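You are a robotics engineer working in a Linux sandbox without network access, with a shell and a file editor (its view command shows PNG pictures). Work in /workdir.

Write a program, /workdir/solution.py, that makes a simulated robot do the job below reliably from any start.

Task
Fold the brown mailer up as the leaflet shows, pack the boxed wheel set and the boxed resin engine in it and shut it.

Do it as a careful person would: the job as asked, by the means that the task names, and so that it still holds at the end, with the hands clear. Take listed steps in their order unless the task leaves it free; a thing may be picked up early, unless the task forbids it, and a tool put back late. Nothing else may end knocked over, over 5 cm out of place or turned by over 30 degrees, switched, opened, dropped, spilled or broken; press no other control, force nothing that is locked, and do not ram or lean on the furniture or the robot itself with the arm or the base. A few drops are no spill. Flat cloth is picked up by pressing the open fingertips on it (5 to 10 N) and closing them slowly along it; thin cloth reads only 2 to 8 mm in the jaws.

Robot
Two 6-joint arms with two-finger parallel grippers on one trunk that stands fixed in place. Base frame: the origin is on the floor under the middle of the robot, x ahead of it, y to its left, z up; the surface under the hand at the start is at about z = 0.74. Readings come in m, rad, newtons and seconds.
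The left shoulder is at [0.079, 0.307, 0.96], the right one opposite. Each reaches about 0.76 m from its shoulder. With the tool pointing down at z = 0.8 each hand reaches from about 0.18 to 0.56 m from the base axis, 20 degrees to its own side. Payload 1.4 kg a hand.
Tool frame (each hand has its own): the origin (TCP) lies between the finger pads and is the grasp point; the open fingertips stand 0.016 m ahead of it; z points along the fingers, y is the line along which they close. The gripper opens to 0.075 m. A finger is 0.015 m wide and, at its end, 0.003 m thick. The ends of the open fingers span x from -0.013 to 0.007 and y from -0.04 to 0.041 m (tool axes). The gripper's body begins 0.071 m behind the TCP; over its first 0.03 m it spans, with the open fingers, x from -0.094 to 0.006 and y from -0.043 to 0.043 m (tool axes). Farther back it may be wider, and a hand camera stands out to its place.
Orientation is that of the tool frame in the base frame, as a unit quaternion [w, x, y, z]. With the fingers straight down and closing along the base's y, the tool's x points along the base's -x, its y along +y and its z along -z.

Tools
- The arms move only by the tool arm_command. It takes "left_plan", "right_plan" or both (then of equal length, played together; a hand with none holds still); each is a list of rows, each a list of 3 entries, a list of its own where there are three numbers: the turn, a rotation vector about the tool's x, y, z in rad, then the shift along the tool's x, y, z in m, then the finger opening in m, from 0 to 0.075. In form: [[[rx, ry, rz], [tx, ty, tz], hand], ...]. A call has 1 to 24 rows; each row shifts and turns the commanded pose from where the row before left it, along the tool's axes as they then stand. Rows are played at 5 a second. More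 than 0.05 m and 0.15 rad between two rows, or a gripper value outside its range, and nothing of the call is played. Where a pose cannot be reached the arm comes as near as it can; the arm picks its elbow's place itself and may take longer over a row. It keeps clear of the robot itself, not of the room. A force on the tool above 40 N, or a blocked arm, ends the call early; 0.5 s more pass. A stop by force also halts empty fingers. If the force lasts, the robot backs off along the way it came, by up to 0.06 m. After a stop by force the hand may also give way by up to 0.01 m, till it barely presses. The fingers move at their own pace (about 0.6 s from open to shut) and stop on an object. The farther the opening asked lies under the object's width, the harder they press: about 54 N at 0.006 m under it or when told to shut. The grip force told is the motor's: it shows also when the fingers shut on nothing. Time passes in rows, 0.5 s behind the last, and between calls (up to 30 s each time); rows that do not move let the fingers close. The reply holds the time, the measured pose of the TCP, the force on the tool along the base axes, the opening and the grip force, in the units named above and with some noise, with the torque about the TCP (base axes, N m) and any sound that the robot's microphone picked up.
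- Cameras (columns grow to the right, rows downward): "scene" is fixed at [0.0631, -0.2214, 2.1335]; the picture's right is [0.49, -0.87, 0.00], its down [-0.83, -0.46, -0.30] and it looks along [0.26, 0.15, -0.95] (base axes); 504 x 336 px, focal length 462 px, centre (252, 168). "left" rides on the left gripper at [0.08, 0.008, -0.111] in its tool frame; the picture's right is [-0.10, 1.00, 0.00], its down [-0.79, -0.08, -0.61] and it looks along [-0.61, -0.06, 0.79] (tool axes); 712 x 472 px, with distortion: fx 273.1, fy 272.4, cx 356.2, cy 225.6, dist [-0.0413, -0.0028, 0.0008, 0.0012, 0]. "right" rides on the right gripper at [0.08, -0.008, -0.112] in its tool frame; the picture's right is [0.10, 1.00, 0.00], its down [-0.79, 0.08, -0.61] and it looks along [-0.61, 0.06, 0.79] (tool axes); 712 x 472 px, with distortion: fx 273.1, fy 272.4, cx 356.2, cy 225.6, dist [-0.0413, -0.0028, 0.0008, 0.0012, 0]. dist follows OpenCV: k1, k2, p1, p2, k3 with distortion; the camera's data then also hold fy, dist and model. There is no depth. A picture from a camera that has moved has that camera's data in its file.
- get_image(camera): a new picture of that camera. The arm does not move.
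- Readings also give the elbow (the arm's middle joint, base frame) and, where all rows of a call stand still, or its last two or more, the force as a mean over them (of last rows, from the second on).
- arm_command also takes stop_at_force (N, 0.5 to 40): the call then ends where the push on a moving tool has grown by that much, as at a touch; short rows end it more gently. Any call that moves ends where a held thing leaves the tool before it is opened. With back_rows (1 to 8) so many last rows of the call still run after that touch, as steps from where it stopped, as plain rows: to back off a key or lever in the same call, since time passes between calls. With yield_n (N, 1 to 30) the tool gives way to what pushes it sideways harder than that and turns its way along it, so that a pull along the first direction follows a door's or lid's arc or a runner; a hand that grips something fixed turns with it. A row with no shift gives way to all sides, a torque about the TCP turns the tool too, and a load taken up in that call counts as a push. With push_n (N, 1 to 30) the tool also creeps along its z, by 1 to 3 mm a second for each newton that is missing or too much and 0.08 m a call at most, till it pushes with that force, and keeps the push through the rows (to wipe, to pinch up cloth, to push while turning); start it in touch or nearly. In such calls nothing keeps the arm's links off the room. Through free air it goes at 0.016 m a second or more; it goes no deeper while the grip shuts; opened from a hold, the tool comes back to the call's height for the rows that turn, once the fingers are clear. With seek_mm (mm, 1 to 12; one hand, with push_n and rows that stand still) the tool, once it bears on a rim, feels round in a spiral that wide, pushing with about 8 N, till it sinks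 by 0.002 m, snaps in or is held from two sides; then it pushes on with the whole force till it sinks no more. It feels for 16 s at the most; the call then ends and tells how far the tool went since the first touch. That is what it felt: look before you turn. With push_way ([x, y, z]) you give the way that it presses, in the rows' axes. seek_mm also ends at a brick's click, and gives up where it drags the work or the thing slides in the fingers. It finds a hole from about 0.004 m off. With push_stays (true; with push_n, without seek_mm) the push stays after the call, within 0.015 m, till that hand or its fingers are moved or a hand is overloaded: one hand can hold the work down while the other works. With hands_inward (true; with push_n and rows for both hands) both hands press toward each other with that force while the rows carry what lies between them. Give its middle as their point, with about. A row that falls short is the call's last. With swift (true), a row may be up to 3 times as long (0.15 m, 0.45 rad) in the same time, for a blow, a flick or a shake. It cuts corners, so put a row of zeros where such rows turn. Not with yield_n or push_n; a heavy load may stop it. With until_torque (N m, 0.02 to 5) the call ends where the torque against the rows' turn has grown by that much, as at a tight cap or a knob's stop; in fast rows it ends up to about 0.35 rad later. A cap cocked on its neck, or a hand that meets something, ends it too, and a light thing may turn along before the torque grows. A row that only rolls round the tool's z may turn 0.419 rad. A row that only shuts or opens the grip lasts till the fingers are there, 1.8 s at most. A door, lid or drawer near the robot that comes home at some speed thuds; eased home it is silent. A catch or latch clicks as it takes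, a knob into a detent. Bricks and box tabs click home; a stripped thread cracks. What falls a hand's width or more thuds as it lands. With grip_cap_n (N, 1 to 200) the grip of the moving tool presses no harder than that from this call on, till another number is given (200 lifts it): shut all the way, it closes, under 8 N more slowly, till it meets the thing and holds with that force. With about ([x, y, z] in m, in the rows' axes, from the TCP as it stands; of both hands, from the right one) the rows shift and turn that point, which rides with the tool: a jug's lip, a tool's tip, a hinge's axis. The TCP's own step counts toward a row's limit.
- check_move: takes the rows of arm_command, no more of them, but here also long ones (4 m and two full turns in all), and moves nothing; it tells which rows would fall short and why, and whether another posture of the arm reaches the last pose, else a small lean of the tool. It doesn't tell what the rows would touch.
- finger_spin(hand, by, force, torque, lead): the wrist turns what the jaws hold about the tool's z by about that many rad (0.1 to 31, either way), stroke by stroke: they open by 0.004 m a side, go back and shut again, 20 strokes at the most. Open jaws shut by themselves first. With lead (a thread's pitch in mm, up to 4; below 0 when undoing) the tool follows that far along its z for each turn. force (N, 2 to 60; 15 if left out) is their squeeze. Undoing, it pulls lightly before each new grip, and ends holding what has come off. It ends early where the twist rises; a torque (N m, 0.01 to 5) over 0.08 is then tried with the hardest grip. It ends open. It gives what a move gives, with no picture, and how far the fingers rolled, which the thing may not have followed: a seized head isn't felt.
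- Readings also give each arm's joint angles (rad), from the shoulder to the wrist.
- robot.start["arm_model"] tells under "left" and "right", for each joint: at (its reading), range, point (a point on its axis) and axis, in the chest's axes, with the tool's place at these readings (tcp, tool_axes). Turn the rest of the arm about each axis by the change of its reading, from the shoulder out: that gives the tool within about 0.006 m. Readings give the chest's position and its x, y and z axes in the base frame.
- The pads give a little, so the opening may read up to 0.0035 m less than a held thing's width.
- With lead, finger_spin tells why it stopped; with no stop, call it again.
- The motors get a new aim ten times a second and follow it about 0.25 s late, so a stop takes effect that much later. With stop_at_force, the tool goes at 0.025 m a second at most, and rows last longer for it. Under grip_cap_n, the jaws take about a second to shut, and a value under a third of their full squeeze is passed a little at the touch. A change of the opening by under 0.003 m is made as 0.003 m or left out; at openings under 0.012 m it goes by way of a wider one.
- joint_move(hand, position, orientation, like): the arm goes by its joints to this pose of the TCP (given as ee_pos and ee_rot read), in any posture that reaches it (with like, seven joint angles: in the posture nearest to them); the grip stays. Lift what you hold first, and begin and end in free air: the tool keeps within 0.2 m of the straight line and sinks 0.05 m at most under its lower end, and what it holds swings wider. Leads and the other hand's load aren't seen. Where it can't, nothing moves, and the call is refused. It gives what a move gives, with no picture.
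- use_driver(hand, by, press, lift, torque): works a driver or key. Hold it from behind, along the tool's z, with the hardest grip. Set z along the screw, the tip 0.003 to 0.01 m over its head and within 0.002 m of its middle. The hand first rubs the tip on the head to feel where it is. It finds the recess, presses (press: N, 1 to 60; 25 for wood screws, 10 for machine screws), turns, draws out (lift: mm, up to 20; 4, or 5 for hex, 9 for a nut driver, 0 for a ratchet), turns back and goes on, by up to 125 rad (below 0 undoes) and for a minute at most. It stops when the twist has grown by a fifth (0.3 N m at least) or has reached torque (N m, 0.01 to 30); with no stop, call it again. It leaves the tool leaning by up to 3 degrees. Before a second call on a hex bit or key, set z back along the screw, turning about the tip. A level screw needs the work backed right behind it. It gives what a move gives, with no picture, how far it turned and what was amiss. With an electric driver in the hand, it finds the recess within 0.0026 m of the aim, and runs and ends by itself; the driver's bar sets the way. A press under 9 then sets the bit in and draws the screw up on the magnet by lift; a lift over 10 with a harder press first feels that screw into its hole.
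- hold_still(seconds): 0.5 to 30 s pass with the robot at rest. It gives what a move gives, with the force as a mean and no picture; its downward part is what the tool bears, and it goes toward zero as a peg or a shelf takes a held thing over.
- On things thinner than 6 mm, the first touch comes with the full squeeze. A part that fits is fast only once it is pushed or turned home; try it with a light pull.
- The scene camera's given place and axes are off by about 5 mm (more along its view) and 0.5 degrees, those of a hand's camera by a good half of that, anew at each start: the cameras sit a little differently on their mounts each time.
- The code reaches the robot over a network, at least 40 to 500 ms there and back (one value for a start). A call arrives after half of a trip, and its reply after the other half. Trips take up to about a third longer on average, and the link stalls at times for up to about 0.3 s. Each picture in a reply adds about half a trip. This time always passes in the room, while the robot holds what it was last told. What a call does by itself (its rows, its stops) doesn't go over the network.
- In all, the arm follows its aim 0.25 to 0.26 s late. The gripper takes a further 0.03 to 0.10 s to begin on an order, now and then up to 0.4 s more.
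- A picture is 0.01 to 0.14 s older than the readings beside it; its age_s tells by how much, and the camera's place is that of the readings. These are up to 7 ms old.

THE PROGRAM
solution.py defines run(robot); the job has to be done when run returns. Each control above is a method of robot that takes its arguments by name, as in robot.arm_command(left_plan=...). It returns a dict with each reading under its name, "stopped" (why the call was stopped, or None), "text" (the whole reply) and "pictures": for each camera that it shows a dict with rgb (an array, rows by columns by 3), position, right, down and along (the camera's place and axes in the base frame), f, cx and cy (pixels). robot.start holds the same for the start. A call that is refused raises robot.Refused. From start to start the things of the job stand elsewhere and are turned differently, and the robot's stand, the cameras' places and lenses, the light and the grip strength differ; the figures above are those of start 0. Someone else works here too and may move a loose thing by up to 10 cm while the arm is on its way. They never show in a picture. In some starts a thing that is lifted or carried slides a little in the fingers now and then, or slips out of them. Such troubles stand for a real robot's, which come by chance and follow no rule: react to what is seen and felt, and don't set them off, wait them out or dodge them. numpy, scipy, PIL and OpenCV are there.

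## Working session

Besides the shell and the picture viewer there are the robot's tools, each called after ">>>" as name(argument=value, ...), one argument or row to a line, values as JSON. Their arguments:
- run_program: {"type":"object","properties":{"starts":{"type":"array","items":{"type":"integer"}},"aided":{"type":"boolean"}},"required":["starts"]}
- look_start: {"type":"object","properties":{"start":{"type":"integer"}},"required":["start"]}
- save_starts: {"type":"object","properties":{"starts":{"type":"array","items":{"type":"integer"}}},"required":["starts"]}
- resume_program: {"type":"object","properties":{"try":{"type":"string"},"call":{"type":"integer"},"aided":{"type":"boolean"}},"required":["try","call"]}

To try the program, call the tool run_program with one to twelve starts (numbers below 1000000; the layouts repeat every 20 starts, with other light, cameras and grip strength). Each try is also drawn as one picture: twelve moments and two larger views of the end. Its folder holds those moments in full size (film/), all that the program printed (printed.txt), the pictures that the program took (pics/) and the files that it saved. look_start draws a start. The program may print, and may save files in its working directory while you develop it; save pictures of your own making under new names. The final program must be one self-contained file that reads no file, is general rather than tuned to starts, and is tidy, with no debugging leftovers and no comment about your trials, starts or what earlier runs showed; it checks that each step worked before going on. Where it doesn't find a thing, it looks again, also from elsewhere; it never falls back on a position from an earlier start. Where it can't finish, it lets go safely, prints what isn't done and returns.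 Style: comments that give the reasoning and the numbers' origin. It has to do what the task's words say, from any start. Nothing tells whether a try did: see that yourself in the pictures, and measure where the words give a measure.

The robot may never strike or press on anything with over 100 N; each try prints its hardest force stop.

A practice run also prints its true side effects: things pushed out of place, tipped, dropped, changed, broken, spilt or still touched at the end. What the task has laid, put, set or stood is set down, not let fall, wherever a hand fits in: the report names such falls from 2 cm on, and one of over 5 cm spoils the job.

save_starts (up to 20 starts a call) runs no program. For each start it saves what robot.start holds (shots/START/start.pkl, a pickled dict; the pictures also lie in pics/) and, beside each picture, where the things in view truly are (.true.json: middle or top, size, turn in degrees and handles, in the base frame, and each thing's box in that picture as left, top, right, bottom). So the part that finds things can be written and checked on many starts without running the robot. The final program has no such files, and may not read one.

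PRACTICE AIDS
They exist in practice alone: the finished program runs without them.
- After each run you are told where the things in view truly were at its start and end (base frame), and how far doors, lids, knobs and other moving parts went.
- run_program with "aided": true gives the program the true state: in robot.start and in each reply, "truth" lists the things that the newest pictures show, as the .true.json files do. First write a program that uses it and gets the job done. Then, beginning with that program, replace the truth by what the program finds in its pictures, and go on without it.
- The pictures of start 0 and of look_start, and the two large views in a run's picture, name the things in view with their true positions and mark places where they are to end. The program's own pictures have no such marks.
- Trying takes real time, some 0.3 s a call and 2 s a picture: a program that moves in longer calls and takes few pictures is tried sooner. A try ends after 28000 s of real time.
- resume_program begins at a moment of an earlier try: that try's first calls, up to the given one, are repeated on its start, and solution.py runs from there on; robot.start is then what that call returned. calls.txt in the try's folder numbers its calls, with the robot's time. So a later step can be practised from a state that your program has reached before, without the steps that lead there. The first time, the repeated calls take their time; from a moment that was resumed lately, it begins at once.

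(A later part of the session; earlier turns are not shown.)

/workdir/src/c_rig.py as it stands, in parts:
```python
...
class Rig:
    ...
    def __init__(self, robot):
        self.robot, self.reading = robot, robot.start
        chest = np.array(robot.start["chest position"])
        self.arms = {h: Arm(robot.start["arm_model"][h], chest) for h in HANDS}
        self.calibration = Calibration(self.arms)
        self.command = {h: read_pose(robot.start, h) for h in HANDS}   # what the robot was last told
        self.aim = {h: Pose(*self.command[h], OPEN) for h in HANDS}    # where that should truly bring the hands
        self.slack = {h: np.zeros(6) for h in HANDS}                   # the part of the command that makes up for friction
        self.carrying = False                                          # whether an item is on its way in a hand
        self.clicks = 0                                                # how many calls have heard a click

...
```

>>> run_program(
  starts=[100,101,102,103,104,105,106,107,108,109],
  aided=false,
)

```text
start 100: the program ran to its end; ended at 1127 s after 546 calls; force stops 1, the hardest at 40 N; side effects: none; picture: runs/098_start100/film.png
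truly, at the start (base frame, m): brown mailer middle [0.381, -0.106, 0.741], turned -63.0 degrees; boxed wheel set middle [0.546, 0.172, 0.749], turned 159.0 degrees; brown mailer inside top [0.385, -0.104, 0.743], turned -63.0 degrees; boxed resin engine middle [0.514, -0.368, 0.749], turned 169.0 degrees; folded blue t-shirt middle [0.56, 0.553, 0.771], turned -89.0 degrees; folded blue t-shirt middle [0.563, 0.557, 0.75], turned -91.0 degrees; brown mailer right front ear middle [0.356, -0.248, 0.741], turned to -0.0 degrees (shut 90.0, open 0.0); brown mailer left inner wall middle [0.294, 0.067, 0.741], turned to 0.0 degrees (shut 90.0, open 0.0); brown mailer right inner wall middle [0.469, -0.279, 0.741], turned to 0.0 degrees (shut 90.0, open 0.0); brown mailer left wall top middle [0.309, 0.037, 0.741], turned to 0.0 degrees (shut 90.0, open 0.0); brown mailer right wall top middle [0.454, -0.248, 0.741], turned to 0.0 degrees (shut 90.0, open 0.0); brown mailer left back ear middle [0.407, 0.036, 0.741], turned to 0.0 degrees (shut 90.0, open 0.0)
truly, at the end (base frame, m): brown mailer middle [0.351, -0.009, 0.741], turned -91.0 degrees; folded blue t-shirt middle [0.56, 0.553, 0.771], turned -89.0 degrees; brown mailer right wall top middle [0.35, -0.1, 0.804], turned to 92.7 degrees (shut 90.0, open 0.0); folded blue t-shirt middle [0.563, 0.557, 0.75], turned -91.0 degrees; brown mailer right outer wall middle [0.35, -0.103, 0.773], turned to 89.6 degrees (shut 90.0, open 0.0); brown mailer right inner wall middle [0.35, -0.096, 0.773], turned to 86.6 degrees (shut 90.0, open 0.0); brown mailer left wall top middle [0.352, 0.081, 0.804], turned to 93.3 degrees (shut 90.0, open 0.0); brown mailer left outer wall middle [0.352, 0.084, 0.773], turned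 to 89.6 degrees (shut 90.0, open 0.0); brown mailer left inner wall middle [0.352, 0.077, 0.773], turned to 86.1 degrees (shut 90.0, open 0.0); brown mailer left lid wing middle [0.353, 0.071, 0.779], turned to 93.6 degrees (shut 90.0, open 0.0); brown mailer lid middle [0.351, -0.009, 0.802], turned to 91.2 degrees (shut 90.0, open 0.0); brown mailer front wall middle [0.294, -0.009, 0.773], turned to 89.2 degrees (shut 90.0, open 0.0)
truly, parts that move: brown mailer right front ear turns from 90 (shut) to 0 (open) degrees: -0 at the start, -4.4 to 148.4 on the way, 89.5 at the end; brown mailer left inner wall turns from 90 (shut) to 0 (open) degrees: 0 at the start, 0 to 132.2 on the way, 86.1 at the end; brown mailer right inner wall turns from 90 (shut) to 0 (open) degrees: 0 at the start, -0.1 to 139 on the way, 86.6 at the end; brown mailer left wall top turns from 90 (shut) to 0 (open) degrees: 0 at the start, -1.5 to 94.9 on the way, 93.3 at the end; brown mailer right wall top turns from 90 (shut) to 0 (open) degrees: 0 at the start, -1.2 to 94 on the way, 92.7 at the end; brown mailer left back ear turns from 90 (shut) to 0 (open) degrees: 0 at the start, -9.1 to 115.6 on the way, 89.5 at the end; brown mailer front wall turns from 90 (shut) to 0 (open) degrees: 0 at the start, 0 to 137 on the way, 89.2 at the end; brown mailer right outer wall turns from 90 (shut) to 0 (open) degrees: -0 at the start, -0.8 to 110.2 on the way, 89.6 at the end
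The mailer is folded, packed and shut.

start 101: the program ran to its end; ended at 1260 s after 561 calls; force stops 0; side effects: none; picture: runs/098_start101/film.png
truly, at the start (base frame, m): brown mailer middle [0.407, -0.007, 0.741], turned -82.0 degrees; boxed wheel set middle [0.63, 0.296, 0.749], turned 58.0 degrees; brown mailer inside top [0.411, -0.006, 0.743], turned -82.0 degrees; boxed resin engine middle [0.651, -0.251, 0.749], turned -89.0 degrees; brown mailer right front ear middle [0.337, -0.133, 0.741], turned to -0.0 degrees (shut 90.0, open 0.0); brown mailer right outer wall middle [0.424, -0.131, 0.741], turned to -0.0 degrees (shut 90.0, open 0.0); brown mailer right wall top middle [0.429, -0.165, 0.741], turned to 0.0 degrees (shut 90.0, open 0.0); brown mailer front wall middle [0.32, -0.019, 0.741], turned to -0.0 degrees (shut 90.0, open 0.0); brown mailer right inner wall middle [0.434, -0.199, 0.741], turned to 0.0 degrees (shut 90.0, open 0.0); brown mailer right back ear middle [0.509, -0.109, 0.741], turned to 0.0 degrees (shut 90.0, open 0.0); brown mailer left front ear middle [0.306, 0.095, 0.741], turned to -0.0 degrees (shut 90.0, open 0.0); brown mailer back wall middle [0.494, 0.005, 0.741], turned to -0.0 degrees (shut 90.0, open 0.0); brown mailer left outer wall middle [0.39, 0.117, 0.741], turned to -0.0 degrees (shut 90.0, open 0.0); brown mailer right lid wing middle [0.595, -0.087, 0.741], turned to 0.0 degrees (shut 90.0, open 0.0); brown mailer left wall top middle [0.385, 0.152, 0.741], turned to 0.0 degrees (shut 90.0, open 0.0); brown mailer left inner wall middle [0.381, 0.185, 0.741], turned to 0.0 degrees (shut 90.0, open 0.0)
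truly, at the end (base frame, m): brown mailer right wall top middle [0.373, -0.101, 0.804], turned to 92.7 degrees (shut 90.0, open 0.0); brown mailer right outer wall middle [0.373, -0.104, 0.773], turned to 89.6 degrees (shut 90.0, open 0.0); brown mailer left wall top middle [0.373, 0.08, 0.804], turned to 92.7 degrees (shut 90.0, open 0.0); brown mailer right inner wall middle [0.373, -0.097, 0.773], turned to 86.7 degrees (shut 90.0, open 0.0); brown mailer left outer wall middle [0.373, 0.083, 0.773], turned to 89.6 degrees (shut 90.0, open 0.0); brown mailer left inner wall middle [0.373, 0.076, 0.773], turned to 86.6 degrees (shut 90.0, open 0.0); brown mailer left lid wing middle [0.374, 0.07, 0.779], turned to 93.2 degrees (shut 90.0, open 0.0); brown mailer lid middle [0.373, -0.011, 0.802], turned to 91.2 degrees (shut 90.0, open 0.0); brown mailer front wall middle [0.316, -0.011, 0.773], turned to 89.2 degrees (shut 90.0, open 0.0)
truly, parts that move: brown mailer right front ear turns from 90 (shut) to 0 (open) degrees: -0 at the start, -5 to 146 on the way, 89.5 at the end; brown mailer right outer wall turns from 90 (shut) to 0 (open) degrees: -0 at the start, -0 to 109.3 on the way, 89.6 at the end; brown mailer right wall top turns from 90 (shut) to 0 (open) degrees: 0 at the start, -1.5 to 94 on the way, 92.7 at the end; brown mailer front wall turns from 90 (shut) to 0 (open) degrees: -0 at the start, -0 to 137.3 on the way, 89.2 at the end; brown mailer right inner wall turns from 90 (shut) to 0 (open) degrees: 0 at the start, 0 to 136.9 on the way, 86.7 at the end; brown mailer right back ear turns from 90 (shut) to 0 (open) degrees: 0 at the start, -5.6 to 143 on the way, 89.5 at the end; brown mailer left front ear turns from 90 (shut) to 0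 (open) degrees: -0 at the start, -5 to 115.7 on the way, 89.5 at the end; brown mailer back wall turns from 90 (shut) to 0 (open) degrees: -0 at the start, -0.1 to 93.2 on the way, 91.2 at the end
The mailer is folded, packed and shut.

start 102: the program ran to its end; ended at 1438 s after 560 calls; force stops 0; side effects: none; picture: runs/098_start102/film.png
truly, at the start (base frame, m): brown mailer middle [0.264, -0.011, 0.741], turned -114.0 degrees; boxed wheel set middle [0.441, 0.213, 0.749], turned 124.0 degrees; brown mailer inside top [0.267, -0.012, 0.743], turned -114.0 degrees; boxed resin engine middle [0.524, -0.29, 0.749], turned 24.0 degrees; brown mailer right back ear middle [0.296, -0.151, 0.741], turned to 0.0 degrees (shut 90.0, open 0.0); brown mailer right lid wing middle [0.38, -0.178, 0.741], turned to 0.0 degrees (shut 90.0, open 0.0); brown mailer back wall middle [0.344, -0.047, 0.741], turned to -0.0 degrees (shut 90.0, open 0.0); brown mailer right outer wall middle [0.213, -0.125, 0.741], turned to -0.0 degrees (shut 90.0, open 0.0); brown mailer right wall top middle [0.198, -0.157, 0.741], turned to 0.0 degrees (shut 90.0, open 0.0); brown mailer lid middle [0.423, -0.082, 0.741], turned to -0.0 degrees (shut 90.0, open 0.0); brown mailer right inner wall middle [0.184, -0.188, 0.741], turned to 0.0 degrees (shut 90.0, open 0.0); folded blue t-shirt middle [0.51, 0.603, 0.771], turned -89.0 degrees; brown mailer right front ear middle [0.138, -0.08, 0.741], turned to -0.0 degrees (shut 90.0, open 0.0); folded blue t-shirt middle [0.513, 0.607, 0.75], turned -91.0 degrees; brown mailer tuck flap middle [0.498, -0.116, 0.741], turned to -0.0 degrees (shut 90.0, open 0.0); brown mailer front wall middle [0.184, 0.025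, 0.741], turned to 0.0 degrees (shut 90.0, open 0.0)
truly, at the end (base frame, m): folded blue t-shirt middle [0.51, 0.603, 0.771], turned -89.0 degrees; folded blue t-shirt middle [0.513, 0.607, 0.75], turned -91.0 degrees; brown mailer right wall top middle [0.38, -0.093, 0.804], turned to 92.7 degrees (shut 90.0, open 0.0); brown mailer left wall top middle [0.379, 0.088, 0.804], turned to 92.8 degrees (shut 90.0, open 0.0); brown mailer right outer wall middle [0.38, -0.096, 0.773], turned to 89.6 degrees (shut 90.0, open 0.0); brown mailer right inner wall middle [0.38, -0.089, 0.773], turned to 86.6 degrees (shut 90.0, open 0.0); brown mailer left outer wall middle [0.379, 0.091, 0.773], turned to 89.6 degrees (shut 90.0, open 0.0); brown mailer left inner wall middle [0.379, 0.084, 0.773], turned to 86.6 degrees (shut 90.0, open 0.0); brown mailer left lid wing middle [0.38, 0.078, 0.779], turned to 94.2 degrees (shut 90.0, open 0.0); brown mailer lid middle [0.38, -0.002, 0.802], turned to 91.2 degrees (shut 90.0, open 0.0); brown mailer front wall middle [0.323, -0.003, 0.773], turned to 89.2 degrees (shut 90.0, open 0.0)
truly, parts that move: brown mailer right back ear turns from 90 (shut) to 0 (open) degrees: 0 at the start, -5.5 to 148.1 on the way, 89.5 at the end; brown mailer right lid wing turns from 90 (shut) to 0 (open) degrees: 0 at the start, -2.8 to 162.9 on the way, 93.2 at the end; brown mailer back wall turns from 90 (shut) to 0 (open) degrees: -0 at the start, -0 to 91.5 on the way, 91.2 at the end; brown mailer right outer wall turns from 90 (shut) to 0 (open) degrees: -0 at the start, -0 to 110.9 on the way, 89.6 at the end; brown mailer right wall top turns from 90 (shut) to 0 (open) degrees: 0 at the start, -1.4 to 94 on the way, 92.7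 at the end; brown mailer lid turns from 90 (shut) to 0 (open) degrees: -0 at the start, -13.6 to 91.2 on the way, 91.2 at the end; brown mailer right inner wall turns from 90 (shut) to 0 (open) degrees: 0 at the start, 0 to 140 on the way, 86.6 at the end; brown mailer right front ear turns from 90 (shut) to 0 (open) degrees: -0 at the start, -7.4 to 149.5 on the way, 89.5 at the end
The mailer is folded, packed and shut.

start 103: the program ran to its end; ended at 1161 s after 545 calls; force stops 0; side effects: none; picture: runs/098_start103/film.png
truly, at the start (base frame, m): brown mailer middle [0.384, -0.044, 0.741], turned -118.0 degrees; boxed wheel set middle [0.58, 0.222, 0.749], turned -167.0 degrees; brown mailer inside top [0.387, -0.046, 0.743], turned -118.0 degrees; boxed resin engine middle [0.573, -0.329, 0.749], turned 27.0 degrees; folded blue t-shirt middle [0.61, 0.653, 0.771], turned -89.0 degrees; folded blue t-shirt middle [0.613, 0.657, 0.75], turned -91.0 degrees; brown mailer right inner wall middle [0.293, -0.216, 0.741], turned to 0.0 degrees (shut 90.0, open 0.0); brown mailer right wall top middle [0.309, -0.186, 0.741], turned to 0.0 degrees (shut 90.0, open 0.0); brown mailer right outer wall middle [0.325, -0.155, 0.741], turned to -0.0 degrees (shut 90.0, open 0.0); brown mailer right back ear middle [0.407, -0.186, 0.741], turned to 0.0 degrees (shut 90.0, open 0.0); brown mailer left inner wall middle [0.474, 0.128, 0.741], turned to 0.0 degrees (shut 90.0, open 0.0); brown mailer left front ear middle [0.361, 0.098, 0.741], turned to -0.0 degrees (shut 90.0, open 0.0); brown mailer right lid wing middle [0.489, -0.219, 0.741], turned to 0.0 degrees (shut 90.0, open 0.0)
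truly, at the end (base frame, m): brown mailer right wall top middle [0.371, -0.097, 0.804], turned to 92.7 degrees (shut 90.0, open 0.0); brown mailer left wall top middle [0.369, 0.084, 0.804], turned to 93.0 degrees (shut 90.0, open 0.0); brown mailer right outer wall middle [0.371, -0.1, 0.773], turned to 89.6 degrees (shut 90.0, open 0.0); brown mailer left outer wall middle [0.369, 0.087, 0.773], turned to 89.6 degrees (shut 90.0, open 0.0); brown mailer right inner wall middle [0.371, -0.093, 0.773], turned to 86.6 degrees (shut 90.0, open 0.0); brown mailer left inner wall middle [0.369, 0.08, 0.773], turned to 86.3 degrees (shut 90.0, open 0.0); brown mailer left lid wing middle [0.37, 0.074, 0.779], turned to 93.5 degrees (shut 90.0, open 0.0); folded blue t-shirt middle [0.61, 0.653, 0.771], turned -89.0 degrees; folded blue t-shirt middle [0.613, 0.657, 0.75], turned -91.0 degrees; brown mailer lid middle [0.37, -0.007, 0.802], turned to 91.2 degrees (shut 90.0, open 0.0); brown mailer front wall middle [0.313, -0.007, 0.773], turned to 89.2 degrees (shut 90.0, open 0.0)
truly, parts that move: brown mailer right inner wall turns from 90 (shut) to 0 (open) degrees: 0 at the start, -0.1 to 138.8 on the way, 86.6 at the end; brown mailer right wall top turns from 90 (shut) to 0 (open) degrees: 0 at the start, -1.3 to 94 on the way, 92.7 at the end; brown mailer right outer wall turns from 90 (shut) to 0 (open) degrees: -0 at the start, -0.4 to 110 on the way, 89.6 at the end; brown mailer right back ear turns from 90 (shut) to 0 (open) degrees: 0 at the start, -5 to 144.2 on the way, 89.5 at the end; brown mailer left inner wall turns from 90 (shut) to 0 (open) degrees: 0 at the start, -0.1 to 132.9 on the way, 86.3 at the end; brown mailer left front ear turns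 from 90 (shut) to 0 (open) degrees: -0 at the start, -4.2 to 115.7 on the way, 89.5 at the end; brown mailer right lid wing turns from 90 (shut) to 0 (open) degrees: 0 at the start, -1.4 to 161.7 on the way, 91.3 at the end; brown mailer right front ear turns from 90 (shut) to 0 (open) degrees: -0 at the start, -4.2 to 148 on the way, 89.5 at the end
The mailer is folded, packed and shut.

start 104: the program ran to its end; ended at 1187 s after 562 calls; force stops 0; side effects: none; picture: runs/098_start104/film.png
truly, at the start (base frame, m): brown mailer middle [0.276, -0.104, 0.741], turned -72.0 degrees; boxed wheel set middle [0.413, 0.161, 0.749], turned -80.0 degrees; brown mailer inside top [0.28, -0.103, 0.743], turned -72.0 degrees; boxed resin engine middle [0.447, -0.366, 0.749], turned -110.0 degrees; brown mailer left outer wall middle [0.238, 0.015, 0.741], turned to -0.0 degrees (shut 90.0, open 0.0); brown mailer left wall top middle [0.228, 0.048, 0.741], turned to 0.0 degrees (shut 90.0, open 0.0); brown mailer left back ear middle [0.324, 0.031, 0.741], turned to 0.0 degrees (shut 90.0, open 0.0); brown mailer left inner wall middle [0.218, 0.081, 0.741], turned to 0.0 degrees (shut 90.0, open 0.0); brown mailer left front ear middle [0.159, -0.021, 0.741], turned to -0.0 degrees (shut 90.0, open 0.0); brown mailer left lid wing middle [0.411, 0.049, 0.741], turned to 0.0 degrees (shut 90.0, open 0.0); brown mailer back wall middle [0.36, -0.078, 0.741], turned to -0.0 degrees (shut 90.0, open 0.0); brown mailer right wall top middle [0.325, -0.257, 0.741], turned to 0.0 degrees (shut 90.0, open 0.0); brown mailer right outer wall middle [0.314, -0.224, 0.741], turned to -0.0 degrees (shut 90.0, open 0.0); brown mailer right inner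 wall middle [0.335, -0.289, 0.741], turned to 0.0 degrees (shut 90.0, open 0.0); brown mailer right front ear middle [0.228, -0.24, 0.741], turned to -0.0 degrees (shut 90.0, open 0.0); brown mailer lid middle [0.443, -0.052, 0.741], turned to -0.0 degrees (shut 90.0, open 0.0)
truly, at the end (base frame, m): folded blue t-shirt middle [0.46, 0.553, 0.771], turned -89.0 degrees; folded blue t-shirt middle [0.463, 0.557, 0.75], turned -91.0 degrees; brown mailer right wall top middle [0.385, -0.095, 0.804], turned to 92.7 degrees (shut 90.0, open 0.0); brown mailer left wall top middle [0.383, 0.085, 0.804], turned to 93.5 degrees (shut 90.0, open 0.0); brown mailer right outer wall middle [0.385, -0.098, 0.773], turned to 89.6 degrees (shut 90.0, open 0.0); brown mailer right inner wall middle [0.385, -0.091, 0.773], turned to 86.6 degrees (shut 90.0, open 0.0); brown mailer left outer wall middle [0.383, 0.089, 0.773], turned to 89.6 degrees (shut 90.0, open 0.0); brown mailer right lid wing middle [0.386, -0.085, 0.779], turned to 93.3 degrees (shut 90.0, open 0.0); brown mailer left inner wall middle [0.383, 0.082, 0.773], turned to 85.9 degrees (shut 90.0, open 0.0); brown mailer left lid wing middle [0.384, 0.076, 0.779], turned to 92.6 degrees (shut 90.0, open 0.0); brown mailer lid middle [0.384, -0.005, 0.802], turned to 91.2 degrees (shut 90.0, open 0.0); brown mailer front wall middle [0.327, -0.005, 0.773], turned to 89.2 degrees (shut 90.0, open 0.0)
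truly, parts that move: brown mailer left outer wall turns from 90 (shut) to 0 (open) degrees: -0 at the start, -0 to 93.1 on the way, 89.6 at the end; brown mailer left wall top turns from 90 (shut) to 0 (open) degrees: 0 at the start, -1.6 to 94.9 on the way, 93.5 at the end; brown mailer left back ear turns from 90 (shut) to 0 (open) degrees: 0 at the start, -9.6 to 114.5 on the way, 89.5 at the end; brown mailer left inner wall turns from 90 (shut) to 0 (open) degrees: 0 at the start, 0 to 132 on the way, 85.9 at the end; brown mailer left front ear turns from 90 (shut) to 0 (open) degrees: -0 at the start, -4.5 to 115.9 on the way, 89.5 at the end; brown mailer left lid wing turns from 90 (shut) to 0 (open) degrees: 0 at the start, -25.7 to 164.4 on the way, 92.6 at the end; brown mailer back wall turns from 90 (shut) to 0 (open) degrees: -0 at the start, -0.1 to 91.2 on the way, 91.2 at the end; brown mailer right wall top turns from 90 (shut) to 0 (open) degrees: 0 at the start, -1.5 to 94 on the way, 92.7 at the end
The mailer is folded, packed and shut.

start 105: the program ran to its end; ended at 1254 s after 555 calls; force stops 0; side effects: none; picture: runs/098_start105/film.png
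truly, at the start (base frame, m): brown mailer middle [0.344, -0.164, 0.741], turned -91.0 degrees; boxed wheel set middle [0.575, 0.11, 0.749], turned 26.0 degrees; brown mailer inside top [0.348, -0.164, 0.743], turned -91.0 degrees; boxed resin engine middle [0.493, -0.431, 0.749], turned 103.0 degrees; brown mailer right inner wall middle [0.341, -0.358, 0.741], turned to 0.0 degrees (shut 90.0, open 0.0); brown mailer right wall top middle [0.341, -0.324, 0.741], turned to 0.0 degrees (shut 90.0, open 0.0); folded blue t-shirt middle [0.56, 0.553, 0.771], turned -89.0 degrees; brown mailer right front ear middle [0.255, -0.278, 0.741], turned to -0.0 degrees (shut 90.0, open 0.0); folded blue t-shirt middle [0.563, 0.557, 0.75], turned -91.0 degrees; brown mailer right outer wall middle [0.342, -0.289, 0.741], turned to -0.0 degrees (shut 90.0, open 0.0); brown mailer left inner wall middle [0.346, 0.03, 0.741], turned to 0.0 degrees (shut 90.0, open 0.0); brown mailer right back ear middle [0.429, -0.28, 0.741], turned to 0.0 degrees (shut 90.0, open 0.0)
truly, at the end (base frame, m): brown mailer middle [0.367, -0.001, 0.741], turned -86.0 degrees; folded blue t-shirt middle [0.56, 0.553, 0.771], turned -89.0 degrees; folded blue t-shirt middle [0.563, 0.557, 0.75], turned -91.0 degrees; brown mailer right wall top middle [0.373, -0.091, 0.804], turned to 93.4 degrees (shut 90.0, open 0.0); brown mailer left wall top middle [0.361, 0.089, 0.804], turned to 93.3 degrees (shut 90.0, open 0.0); brown mailer right outer wall middle [0.373, -0.094, 0.773], turned to 89.6 degrees (shut 90.0, open 0.0); brown mailer left outer wall middle [0.361, 0.092, 0.773], turned to 89.6 degrees (shut 90.0, open 0.0); brown mailer right inner wall middle [0.373, -0.087, 0.773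], turned to 86.0 degrees (shut 90.0, open 0.0); brown mailer left inner wall middle [0.361, 0.085, 0.773], turned to 86.0 degrees (shut 90.0, open 0.0); brown mailer left lid wing middle [0.363, 0.079, 0.779], turned to 95.0 degrees (shut 90.0, open 0.0); brown mailer lid middle [0.367, -0.001, 0.802], turned to 91.2 degrees (shut 90.0, open 0.0); brown mailer front wall middle [0.31, -0.005, 0.773], turned to 89.2 degrees (shut 90.0, open 0.0)
truly, parts that move: brown mailer right inner wall turns from 90 (shut) to 0 (open) degrees: 0 at the start, 0 to 136.6 on the way, 86 at the end; brown mailer right wall top turns from 90 (shut) to 0 (open) degrees: 0 at the start, -1.3 to 94.9 on the way, 93.4 at the end; brown mailer right front ear turns from 90 (shut) to 0 (open) degrees: -0 at the start, -6.8 to 134.6 on the way, 89.5 at the end; brown mailer right outer wall turns from 90 (shut) to 0 (open) degrees: -0 at the start, -1.6 to 105.2 on the way, 89.6 at the end; brown mailer left inner wall turns from 90 (shut) to 0 (open) degrees: 0 at the start, 0 to 131.7 on the way, 86 at the end; brown mailer right back ear turns from 90 (shut) to 0 (open) degrees: 0 at the start, -4.4 to 130.9 on the way, 89.5 at the end; brown mailer front wall turns from 90 (shut) to 0 (open) degrees: 0 at the start, 0 to 138.2 on the way, 89.2 at the end; brown mailer back wall turns from 90 (shut) to 0 (open) degrees: -0 at the start, -0 to 92.3 on the way, 91.2 at the end
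The mailer is folded, packed and shut.

start 106: the program ran to its end; ended at 1198 s after 569 calls; force stops 0; side effects: none; picture: runs/098_start106/film.png
truly, at the start (base frame, m): brown mailer middle [0.309, 0.083, 0.741], turned -72.0 degrees; boxed wheel set middle [0.522, 0.329, 0.749], turned -111.0 degrees; brown mailer inside top [0.312, 0.084, 0.743], turned -72.0 degrees; boxed resin engine middle [0.491, -0.198, 0.749], turned -38.0 degrees; folded blue t-shirt middle [0.51, 0.703, 0.771], turned -89.0 degrees; folded blue t-shirt middle [0.513, 0.707, 0.75], turned -91.0 degrees; brown mailer left inner wall middle [0.247, 0.267, 0.741], turned to 0.0 degrees (shut 90.0, open 0.0); brown mailer left wall top middle [0.258, 0.235, 0.741], turned to 0.0 degrees (shut 90.0, open 0.0); brown mailer right inner wall middle [0.37, -0.101, 0.741], turned to 0.0 degrees (shut 90.0, open 0.0); brown mailer left back ear middle [0.354, 0.219, 0.741], turned to 0.0 degrees (shut 90.0, open 0.0); brown mailer left outer wall middle [0.269, 0.202, 0.741], turned to -0.0 degrees (shut 90.0, open 0.0); brown mailer left lid wing middle [0.441, 0.238, 0.741], turned to 0.0 degrees (shut 90.0, open 0.0); brown mailer right wall top middle [0.359, -0.069, 0.741], turned to 0.0 degrees (shut 90.0, open 0.0); brown mailer right front ear middle [0.263, -0.054, 0.741], turned to -0.0 degrees (shut 90.0, open 0.0)
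truly, at the end (base frame, m): brown mailer middle [0.359, -0.006, 0.741], turned -91.0 degrees; brown mailer right wall top middle [0.358, -0.097, 0.804], turned to 92.7 degrees (shut 90.0, open 0.0); brown mailer left wall top middle [0.36, 0.084, 0.804], turned to 92.8 degrees (shut 90.0, open 0.0); brown mailer right outer wall middle [0.358, -0.1, 0.773], turned to 89.6 degrees (shut 90.0, open 0.0); brown mailer left outer wall middle [0.36, 0.087, 0.773], turned to 89.6 degrees (shut 90.0, open 0.0); brown mailer right inner wall middle [0.358, -0.093, 0.773], turned to 86.6 degrees (shut 90.0, open 0.0); brown mailer left inner wall middle [0.359, 0.08, 0.773], turned to 86.6 degrees (shut 90.0, open 0.0); brown mailer left lid wing middle [0.36, 0.074, 0.779], turned to 93.0 degrees (shut 90.0, open 0.0); folded blue t-shirt middle [0.51, 0.703, 0.771], turned -89.0 degrees; folded blue t-shirt middle [0.513, 0.707, 0.75], turned -91.0 degrees; brown mailer lid middle [0.359, -0.006, 0.802], turned to 91.2 degrees (shut 90.0, open 0.0); brown mailer front wall middle [0.302, -0.006, 0.773], turned to 89.2 degrees (shut 90.0, open 0.0)
truly, parts that move: brown mailer left inner wall turns from 90 (shut) to 0 (open) degrees: 0 at the start, 0 to 134.7 on the way, 86.6 at the end; brown mailer left wall top turns from 90 (shut) to 0 (open) degrees: 0 at the start, -1.5 to 94.1 on the way, 92.8 at the end; brown mailer right inner wall turns from 90 (shut) to 0 (open) degrees: 0 at the start, 0 to 140 on the way, 86.6 at the end; brown mailer left back ear turns from 90 (shut) to 0 (open) degrees: 0 at the start, -9.4 to 115.3 on the way, 89.5 at the end; brown mailer left outer wall turns from 90 (shut) to 0 (open) degrees: -0 at the start, -0.1 to 94.4 on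 the way, 89.6 at the end; brown mailer left lid wing turns from 90 (shut) to 0 (open) degrees: 0 at the start, -25.3 to 163.5 on the way, 93 at the end; brown mailer right wall top turns from 90 (shut) to 0 (open) degrees: 0 at the start, -1.6 to 94 on the way, 92.7 at the end; brown mailer right front ear turns from 90 (shut) to 0 (open) degrees: -0 at the start, -5.8 to 148.6 on the way, 89.5 at the end
The mailer is folded, packed and shut.

start 107: the program ran to its end; ended at 1172 s after 545 calls; force stops 0; side effects: none; picture: runs/098_start107/film.png
truly, at the start (base frame, m): brown mailer middle [0.302, 0.084, 0.741], turned -103.0 degrees; boxed wheel set middle [0.571, 0.209, 0.749], turned -21.0 degrees; brown mailer inside top [0.306, 0.083, 0.743], turned -103.0 degrees; boxed resin engine middle [0.51, -0.314, 0.749], turned -120.0 degrees; brown mailer right inner wall middle [0.258, -0.105, 0.741], turned to 0.0 degrees (shut 90.0, open 0.0); brown mailer right wall top middle [0.266, -0.072, 0.741], turned to 0.0 degrees (shut 90.0, open 0.0); brown mailer right back ear middle [0.36, -0.048, 0.741], turned to 0.0 degrees (shut 90.0, open 0.0); brown mailer right outer wall middle [0.274, -0.038, 0.741], turned to -0.0 degrees (shut 90.0, open 0.0); brown mailer right lid wing middle [0.448, -0.058, 0.741], turned to 0.0 degrees (shut 90.0, open 0.0); brown mailer right front ear middle [0.192, -0.008, 0.741], turned to -0.0 degrees (shut 90.0, open 0.0); brown mailer back wall middle [0.388, 0.064, 0.741], turned to -0.0 degrees (shut 90.0, open 0.0); brown mailer lid middle [0.472, 0.044, 0.741], turned to -0.0 degrees (shut 90.0, open 0.0); brown mailer front wall middle [0.217, 0.104, 0.741], turned to -0.0 degrees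 (shut 90.0, open 0.0); brown mailer tuck flap middle [0.553, 0.026, 0.741], turned to -0.0 degrees (shut 90.0, open 0.0); brown mailer left inner wall middle [0.346, 0.273, 0.741], turned to 0.0 degrees (shut 90.0, open 0.0); brown mailer left wall top middle [0.338, 0.24, 0.741], turned to 0.0 degrees (shut 90.0, open 0.0)
truly, at the end (base frame, m): brown mailer right wall top middle [0.383, -0.089, 0.804], turned to 92.7 degrees (shut 90.0, open 0.0); brown mailer left wall top middle [0.374, 0.091, 0.804], turned to 93.5 degrees (shut 90.0, open 0.0); brown mailer right outer wall middle [0.383, -0.093, 0.773], turned to 89.6 degrees (shut 90.0, open 0.0); brown mailer left outer wall middle [0.374, 0.094, 0.773], turned to 89.6 degrees (shut 90.0, open 0.0); brown mailer right inner wall middle [0.383, -0.086, 0.773], turned to 86.7 degrees (shut 90.0, open 0.0); brown mailer left inner wall middle [0.375, 0.087, 0.773], turned to 85.9 degrees (shut 90.0, open 0.0); brown mailer left lid wing middle [0.376, 0.081, 0.779], turned to 94.7 degrees (shut 90.0, open 0.0); folded blue t-shirt middle [0.56, 0.703, 0.771], turned -89.0 degrees; folded blue t-shirt middle [0.563, 0.707, 0.75], turned -91.0 degrees; brown mailer lid middle [0.379, 0.001, 0.802], turned to 91.2 degrees (shut 90.0, open 0.0); brown mailer front wall middle [0.322, -0.002, 0.773], turned to 89.2 degrees (shut 90.0, open 0.0)
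truly, parts that move: brown mailer right inner wall turns from 90 (shut) to 0 (open) degrees: 0 at the start, 0 to 139.6 on the way, 86.7 at the end; brown mailer right wall top turns from 90 (shut) to 0 (open) degrees: 0 at the start, -1.4 to 94 on the way, 92.7 at the end; brown mailer right back ear turns from 90 (shut) to 0 (open) degrees: 0 at the start, -5.3 to 142.9 on the way, 89.5 at the end; brown mailer right outer wall turns from 90 (shut) to 0 (open) degrees: -0 at the start, -2.1 to 109.9 on the way, 89.6 at the end; brown mailer right lid wing turns from 90 (shut) to 0 (open) degrees: 0 at the start, -2.1 to 166.4 on the way, 93.7 at the end; brown mailer right front ear turns from 90 (shut) to 0 (open) degrees: -0 at the start, -5.5 to 147.4 on the way, 89.5 at the end; brown mailer back wall turns from 90 (shut) to 0 (open) degrees: -0 at the start, -0.1 to 91.3 on the way, 91.2 at the end; brown mailer lid turns from 90 (shut) to 0 (open) degrees: -0 at the start, -12.9 to 91.2 on the way, 91.2 at the end
The mailer is folded, packed and shut.

start 108: the program ran to its end; ended at 1323 s after 619 calls; force stops 0; side effects: none; picture: runs/098_start108/film.png
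truly, at the start (base frame, m): brown mailer middle [0.254, -0.043, 0.741], turned -76.0 degrees; boxed wheel set middle [0.387, 0.225, 0.749], turned 115.0 degrees; brown mailer inside top [0.258, -0.042, 0.743], turned -76.0 degrees; boxed resin engine middle [0.441, -0.203, 0.749], turned -78.0 degrees; brown mailer left back ear middle [0.309, 0.09, 0.741], turned to 0.0 degrees (shut 90.0, open 0.0); brown mailer right back ear middle [0.367, -0.133, 0.741], turned to 0.0 degrees (shut 90.0, open 0.0); brown mailer right wall top middle [0.294, -0.198, 0.741], turned to 0.0 degrees (shut 90.0, open 0.0); brown mailer right outer wall middle [0.286, -0.164, 0.741], turned to -0.0 degrees (shut 90.0, open 0.0); brown mailer left lid wing middle [0.397, 0.103, 0.741], turned to 0.0 degrees (shut 90.0, open 0.0); brown mailer right inner wall middle [0.303, -0.231, 0.741], turned to 0.0 degrees (shut 90.0, open 0.0); brown mailer left outer wall middle [0.223, 0.078, 0.741], turned to -0.0 degrees (shut 90.0, open 0.0); brown mailer back wall middle [0.34, -0.021, 0.741], turned to -0.0 degrees (shut 90.0, open 0.0); brown mailer left wall top middle [0.214, 0.112, 0.741], turned to 0.0 degrees (shut 90.0, open 0.0); brown mailer right lid wing middle [0.45, -0.101, 0.741], turned to 0.0 degrees (shut 90.0, open 0.0); brown mailer lid middle [0.423, 0.001, 0.741], turned to -0.0 degrees (shut 90.0, open 0.0); brown mailer left inner wall middle [0.206, 0.145, 0.741], turned to 0.0 degrees (shut 90.0, open 0.0)
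truly, at the end (base frame, m): brown mailer right wall top middle [0.377, -0.099, 0.804], turned to 92.7 degrees (shut 90.0, open 0.0); folded blue t-shirt middle [0.46, 0.703, 0.771], turned -89.0 degrees; brown mailer left wall top middle [0.378, 0.082, 0.804], turned to 92.8 degrees (shut 90.0, open 0.0); brown mailer right outer wall middle [0.377, -0.102, 0.773], turned to 89.6 degrees (shut 90.0, open 0.0); brown mailer right inner wall middle [0.377, -0.095, 0.773], turned to 86.7 degrees (shut 90.0, open 0.0); brown mailer left outer wall middle [0.378, 0.085, 0.773], turned to 89.6 degrees (shut 90.0, open 0.0); brown mailer left inner wall middle [0.378, 0.078, 0.773], turned to 86.5 degrees (shut 90.0, open 0.0); folded blue t-shirt middle [0.463, 0.707, 0.75], turned -91.0 degrees; brown mailer left lid wing middle [0.379, 0.072, 0.779], turned to 93.5 degrees (shut 90.0, open 0.0); brown mailer lid middle [0.378, -0.008, 0.802], turned to 91.2 degrees (shut 90.0, open 0.0); brown mailer front wall middle [0.321, -0.008, 0.773], turned to 89.2 degrees (shut 90.0, open 0.0)
truly, parts that move: brown mailer left back ear turns from 90 (shut) to 0 (open) degrees: 0 at the start, -9.2 to 115.5 on the way, 89.5 at the end; brown mailer right back ear turns from 90 (shut) to 0 (open) degrees: 0 at the start, -5.2 to 145.8 on the way, 89.5 at the end; brown mailer right wall top turns from 90 (shut) to 0 (open) degrees: 0 at the start, -1.4 to 94 on the way, 92.7 at the end; brown mailer right outer wall turns from 90 (shut) to 0 (open) degrees: -0 at the start, -0.8 to 111 on the way, 89.6 at the end; brown mailer left lid wing turns from 90 (shut) to 0 (open) degrees: 0 at the start, -24.9 to 165.2 on the way, 93.5 at the end; brown mailer right inner wall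 turns from 90 (shut) to 0 (open) degrees: 0 at the start, 0 to 140.2 on the way, 86.7 at the end; brown mailer left outer wall turns from 90 (shut) to 0 (open) degrees: -0 at the start, -10.7 to 95.3 on the way, 89.6 at the end; brown mailer back wall turns from 90 (shut) to 0 (open) degrees: -0 at the start, -0 to 110.4 on the way, 91.2 at the end
The mailer is folded, packed and shut.

start 109: the program ran to its end; ended at 1156 s after 547 calls; force stops 0; side effects: none; picture: runs/098_start109/film.png
truly, at the start (base frame, m): brown mailer middle [0.282, 0.094, 0.741], turned -76.0 degrees; boxed wheel set middle [0.381, 0.3, 0.749], turned 38.0 degrees; brown mailer inside top [0.286, 0.095, 0.743], turned -76.0 degrees; boxed resin engine middle [0.423, -0.276, 0.749], turned 128.0 degrees; brown mailer left back ear middle [0.339, 0.226, 0.741], turned to 0.0 degrees (shut 90.0, open 0.0); brown mailer right outer wall middle [0.311, -0.028, 0.741], turned to -0.0 degrees (shut 90.0, open 0.0); brown mailer right wall top middle [0.319, -0.061, 0.741], turned to 0.0 degrees (shut 90.0, open 0.0); brown mailer right front ear middle [0.224, -0.038, 0.741], turned to -0.0 degrees (shut 90.0, open 0.0); brown mailer right inner wall middle [0.327, -0.095, 0.741], turned to 0.0 degrees (shut 90.0, open 0.0); brown mailer left outer wall middle [0.252, 0.215, 0.741], turned to -0.0 degrees (shut 90.0, open 0.0); brown mailer left wall top middle [0.244, 0.249, 0.741], turned to 0.0 degrees (shut 90.0, open 0.0); brown mailer left inner wall middle [0.236, 0.283, 0.741], turned to 0.0 degrees (shut 90.0, open 0.0); brown mailer left lid wing middle [0.427, 0.237, 0.741], turned to 0.0 degrees (shut 90.0, open 0.0); brown mailer back wall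 middle [0.367, 0.115, 0.741], turned to -0.0 degrees (shut 90.0, open 0.0); brown mailer right back ear middle [0.393, 0.002, 0.741], turned to 0.0 degrees (shut 90.0, open 0.0); brown mailer front wall middle [0.196, 0.073, 0.741], turned to 0.0 degrees (shut 90.0, open 0.0)
truly, at the end (base frame, m): brown mailer middle [0.369, -0.007, 0.741], turned -88.0 degrees; brown mailer right wall top middle [0.372, -0.097, 0.804], turned to 92.7 degrees (shut 90.0, open 0.0); brown mailer left wall top middle [0.367, 0.083, 0.804], turned to 93.3 degrees (shut 90.0, open 0.0); folded blue t-shirt middle [0.46, 0.703, 0.771], turned -89.0 degrees; brown mailer right outer wall middle [0.372, -0.1, 0.773], turned to 89.6 degrees (shut 90.0, open 0.0); brown mailer right inner wall middle [0.372, -0.093, 0.773], turned to 86.6 degrees (shut 90.0, open 0.0); brown mailer left outer wall middle [0.366, 0.087, 0.773], turned to 89.6 degrees (shut 90.0, open 0.0); brown mailer left inner wall middle [0.367, 0.08, 0.773], turned to 86.0 degrees (shut 90.0, open 0.0); folded blue t-shirt middle [0.463, 0.707, 0.75], turned -91.0 degrees; brown mailer left lid wing middle [0.368, 0.074, 0.779], turned to 93.5 degrees (shut 90.0, open 0.0); brown mailer lid middle [0.369, -0.007, 0.802], turned to 91.2 degrees (shut 90.0, open 0.0); brown mailer front wall middle [0.312, -0.008, 0.773], turned to 89.2 degrees (shut 90.0, open 0.0)
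truly, parts that move: brown mailer left back ear turns from 90 (shut) to 0 (open) degrees: 0 at the start, -9.3 to 115.1 on the way, 89.5 at the end; brown mailer right outer wall turns from 90 (shut) to 0 (open) degrees: -0 at the start, -0.6 to 109.9 on the way, 89.6 at the end; brown mailer right wall top turns from 90 (shut) to 0 (open) degrees: 0 at the start, -1.4 to 94 on the way, 92.7 at the end; brown mailer right front ear turns from 90 (shut) to 0 (open) degrees: -0 at the start, -5 to 148.2 on the way, 89.5 at the end; brown mailer right inner wall turns from 90 (shut) to 0 (open) degrees: 0 at the start, 0 to 139.1 on the way, 86.6 at the end; brown mailer left outer wall turns from 90 (shut) to 0 (open) degrees: -0 at the start, -0.1 to 93.2 on the way, 89.6 at the end; brown mailer left wall top turns from 90 (shut) to 0 (open) degrees: 0 at the start, -1.5 to 94.9 on the way, 93.3 at the end; brown mailer left inner wall turns from 90 (shut) to 0 (open) degrees: 0 at the start, 0 to 131.9 on the way, 86 at the end
The mailer is folded, packed and shut.
```

View /workdir/runs/098_start100/film.png

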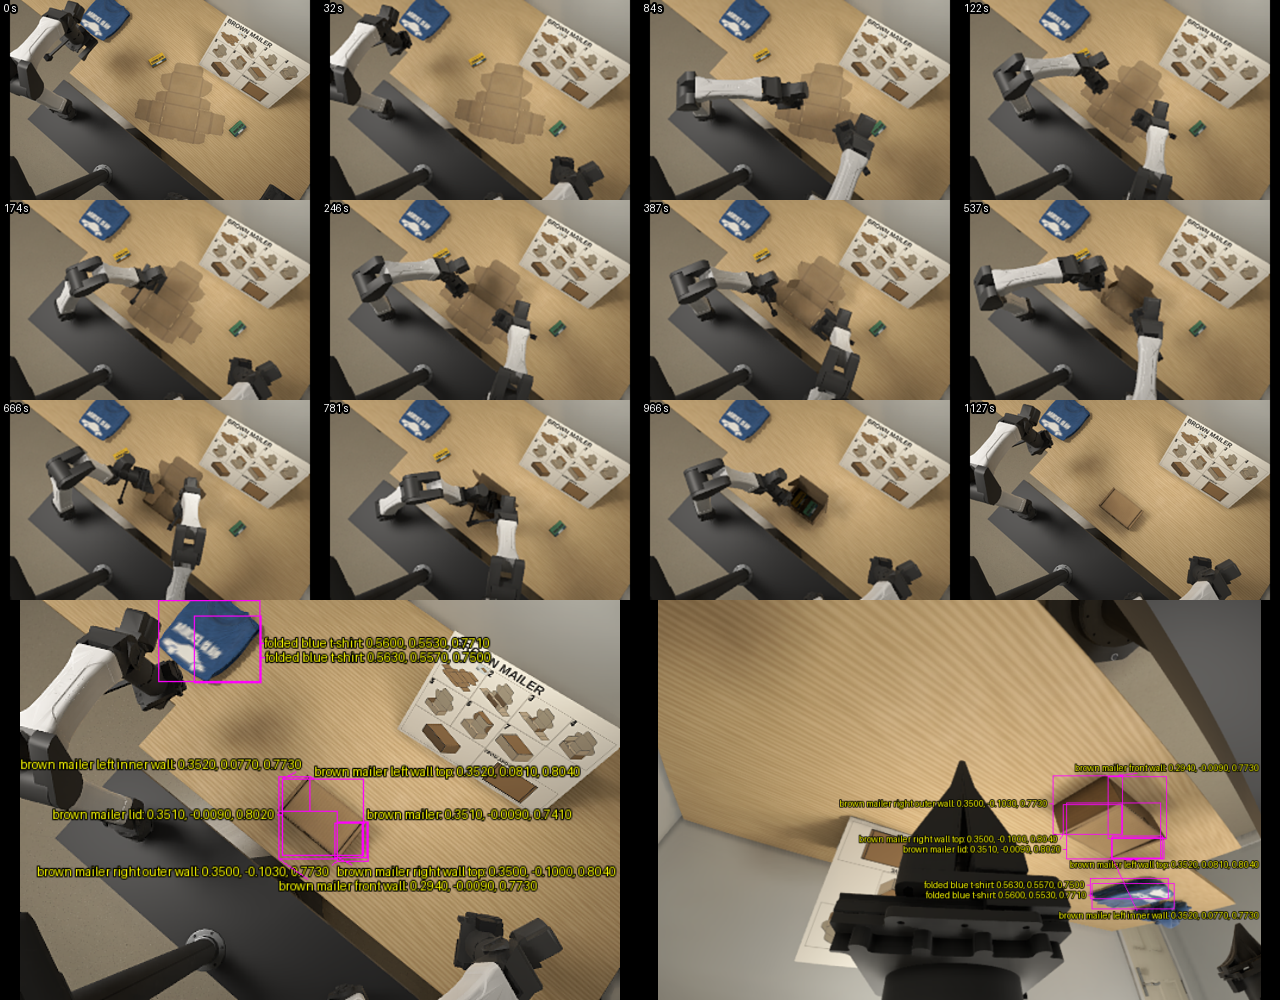

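```bash
cd /workdir; ls runs/098_start100 runs/098_start100/film; ls runs/098_start100/pics | wc -l; ls runs/098_start100/pics | tail -8; grep -n -i "stop\|thud" runs/098_start10*/calls.txt | cut -c1-260 | head -30; tail -3 runs/098_start100/calls.txt | cut -c1-300
```

```text
runs/098_start100:
calls.txt
film
film.png
pics
printed.txt
solution.py

runs/098_start100/film:
00_0s.png
01_32s.png
02_84s.png
03_122s.png
04_174s.png
05_246s.png
06_387s.png
07_537s.png
08_666s.png
09_781s.png
10_966s.png
11_1127s.png
250
593_left.json
593_left.png
594_right.json
594_right.png
602_left.json
602_left.png
603_right.json
603_right.png
544 1123.8 s get_image
545 1123.9 s get_image
546 1126.7 s arm_command
```

```bash
cd /workdir && cat > dev/ends.py <<'EOF'
import sys, glob, json, numpy as np, cv2
run=sys.argv[1]
def crop(png, centre=(0.38,0,0.775), half=95):
    d=json.load(open(png[:-4]+'.json')); im=cv2.imread(png)
    c=np.array(centre)-d['position']; z=c@d['along']
    u=d['cx']+d['f']*(c@d['right'])/z; v=d['cy']+d['f']*(c@d['down'])/z
    im=cv2.copyMakeBorder(im,300,300,300,300,cv2.BORDER_CONSTANT)
    u=int(np.clip(u,0,711))+300; v=int(np.clip(v,0,471))+300
    im=im[v-half:v+half,u-half:u+half]
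    return np.uint8(255*(cv2.resize(im,(250,250),interpolation=cv2.INTER_CUBIC)/255)**0.7)
tiles=[]
for r in sorted(glob.glob(f'runs/{run}_start*')):
    film=sorted(glob.glob(r+'/film/*.png'))
    def sc(f):
        im=cv2.imread(f); h,w=im.shape[:2]; u,v=int(w*0.515),int(h*0.52); k=int(w*0.11)
        return np.uint8(255*(cv2.resize(im[v-k:v+k,u-k:u+k],(250,250),interpolation=cv2.INTER_CUBIC)/255)**0.55)
    t=np.vstack([sc(film[-2]),sc(film[-1]),crop(sorted(glob.glob(r+'/pics/*_left.png'))[-1])])
    cv2.putText(t,r.split('start')[1]+' '+film[-2].split('_')[-1][:-4],(4,16),0,0.55,(255,255,255),2); tiles.append(t)
while len(tiles)%2: tiles.append(np.zeros_like(tiles[0]))
n=len(tiles)//2
cv2.imwrite(f'/tmp/ends_{run}.png',np.vstack([np.hstack(tiles[:n]),np.hstack(tiles[n:])]))
EOF
python3 dev/ends.py 098; cat runs/098_start100/pics/603_right.json | head -c 400
```

```text
{"position": [0.2398, -0.3434, 1.0295], "right": [-0.8858, 0.464, 0.0112], "down": [0.1265, 0.218, 0.9677], "along": [0.4466, 0.8586, -0.2518], "f": 273.1, "cx": 356.2, "cy": 225.6, "fy": 272.4, "dist": [-0.0413, -0.0028, 0.0008, 0.0012, 0], "model": "radial", "age_s": 0.035}
```

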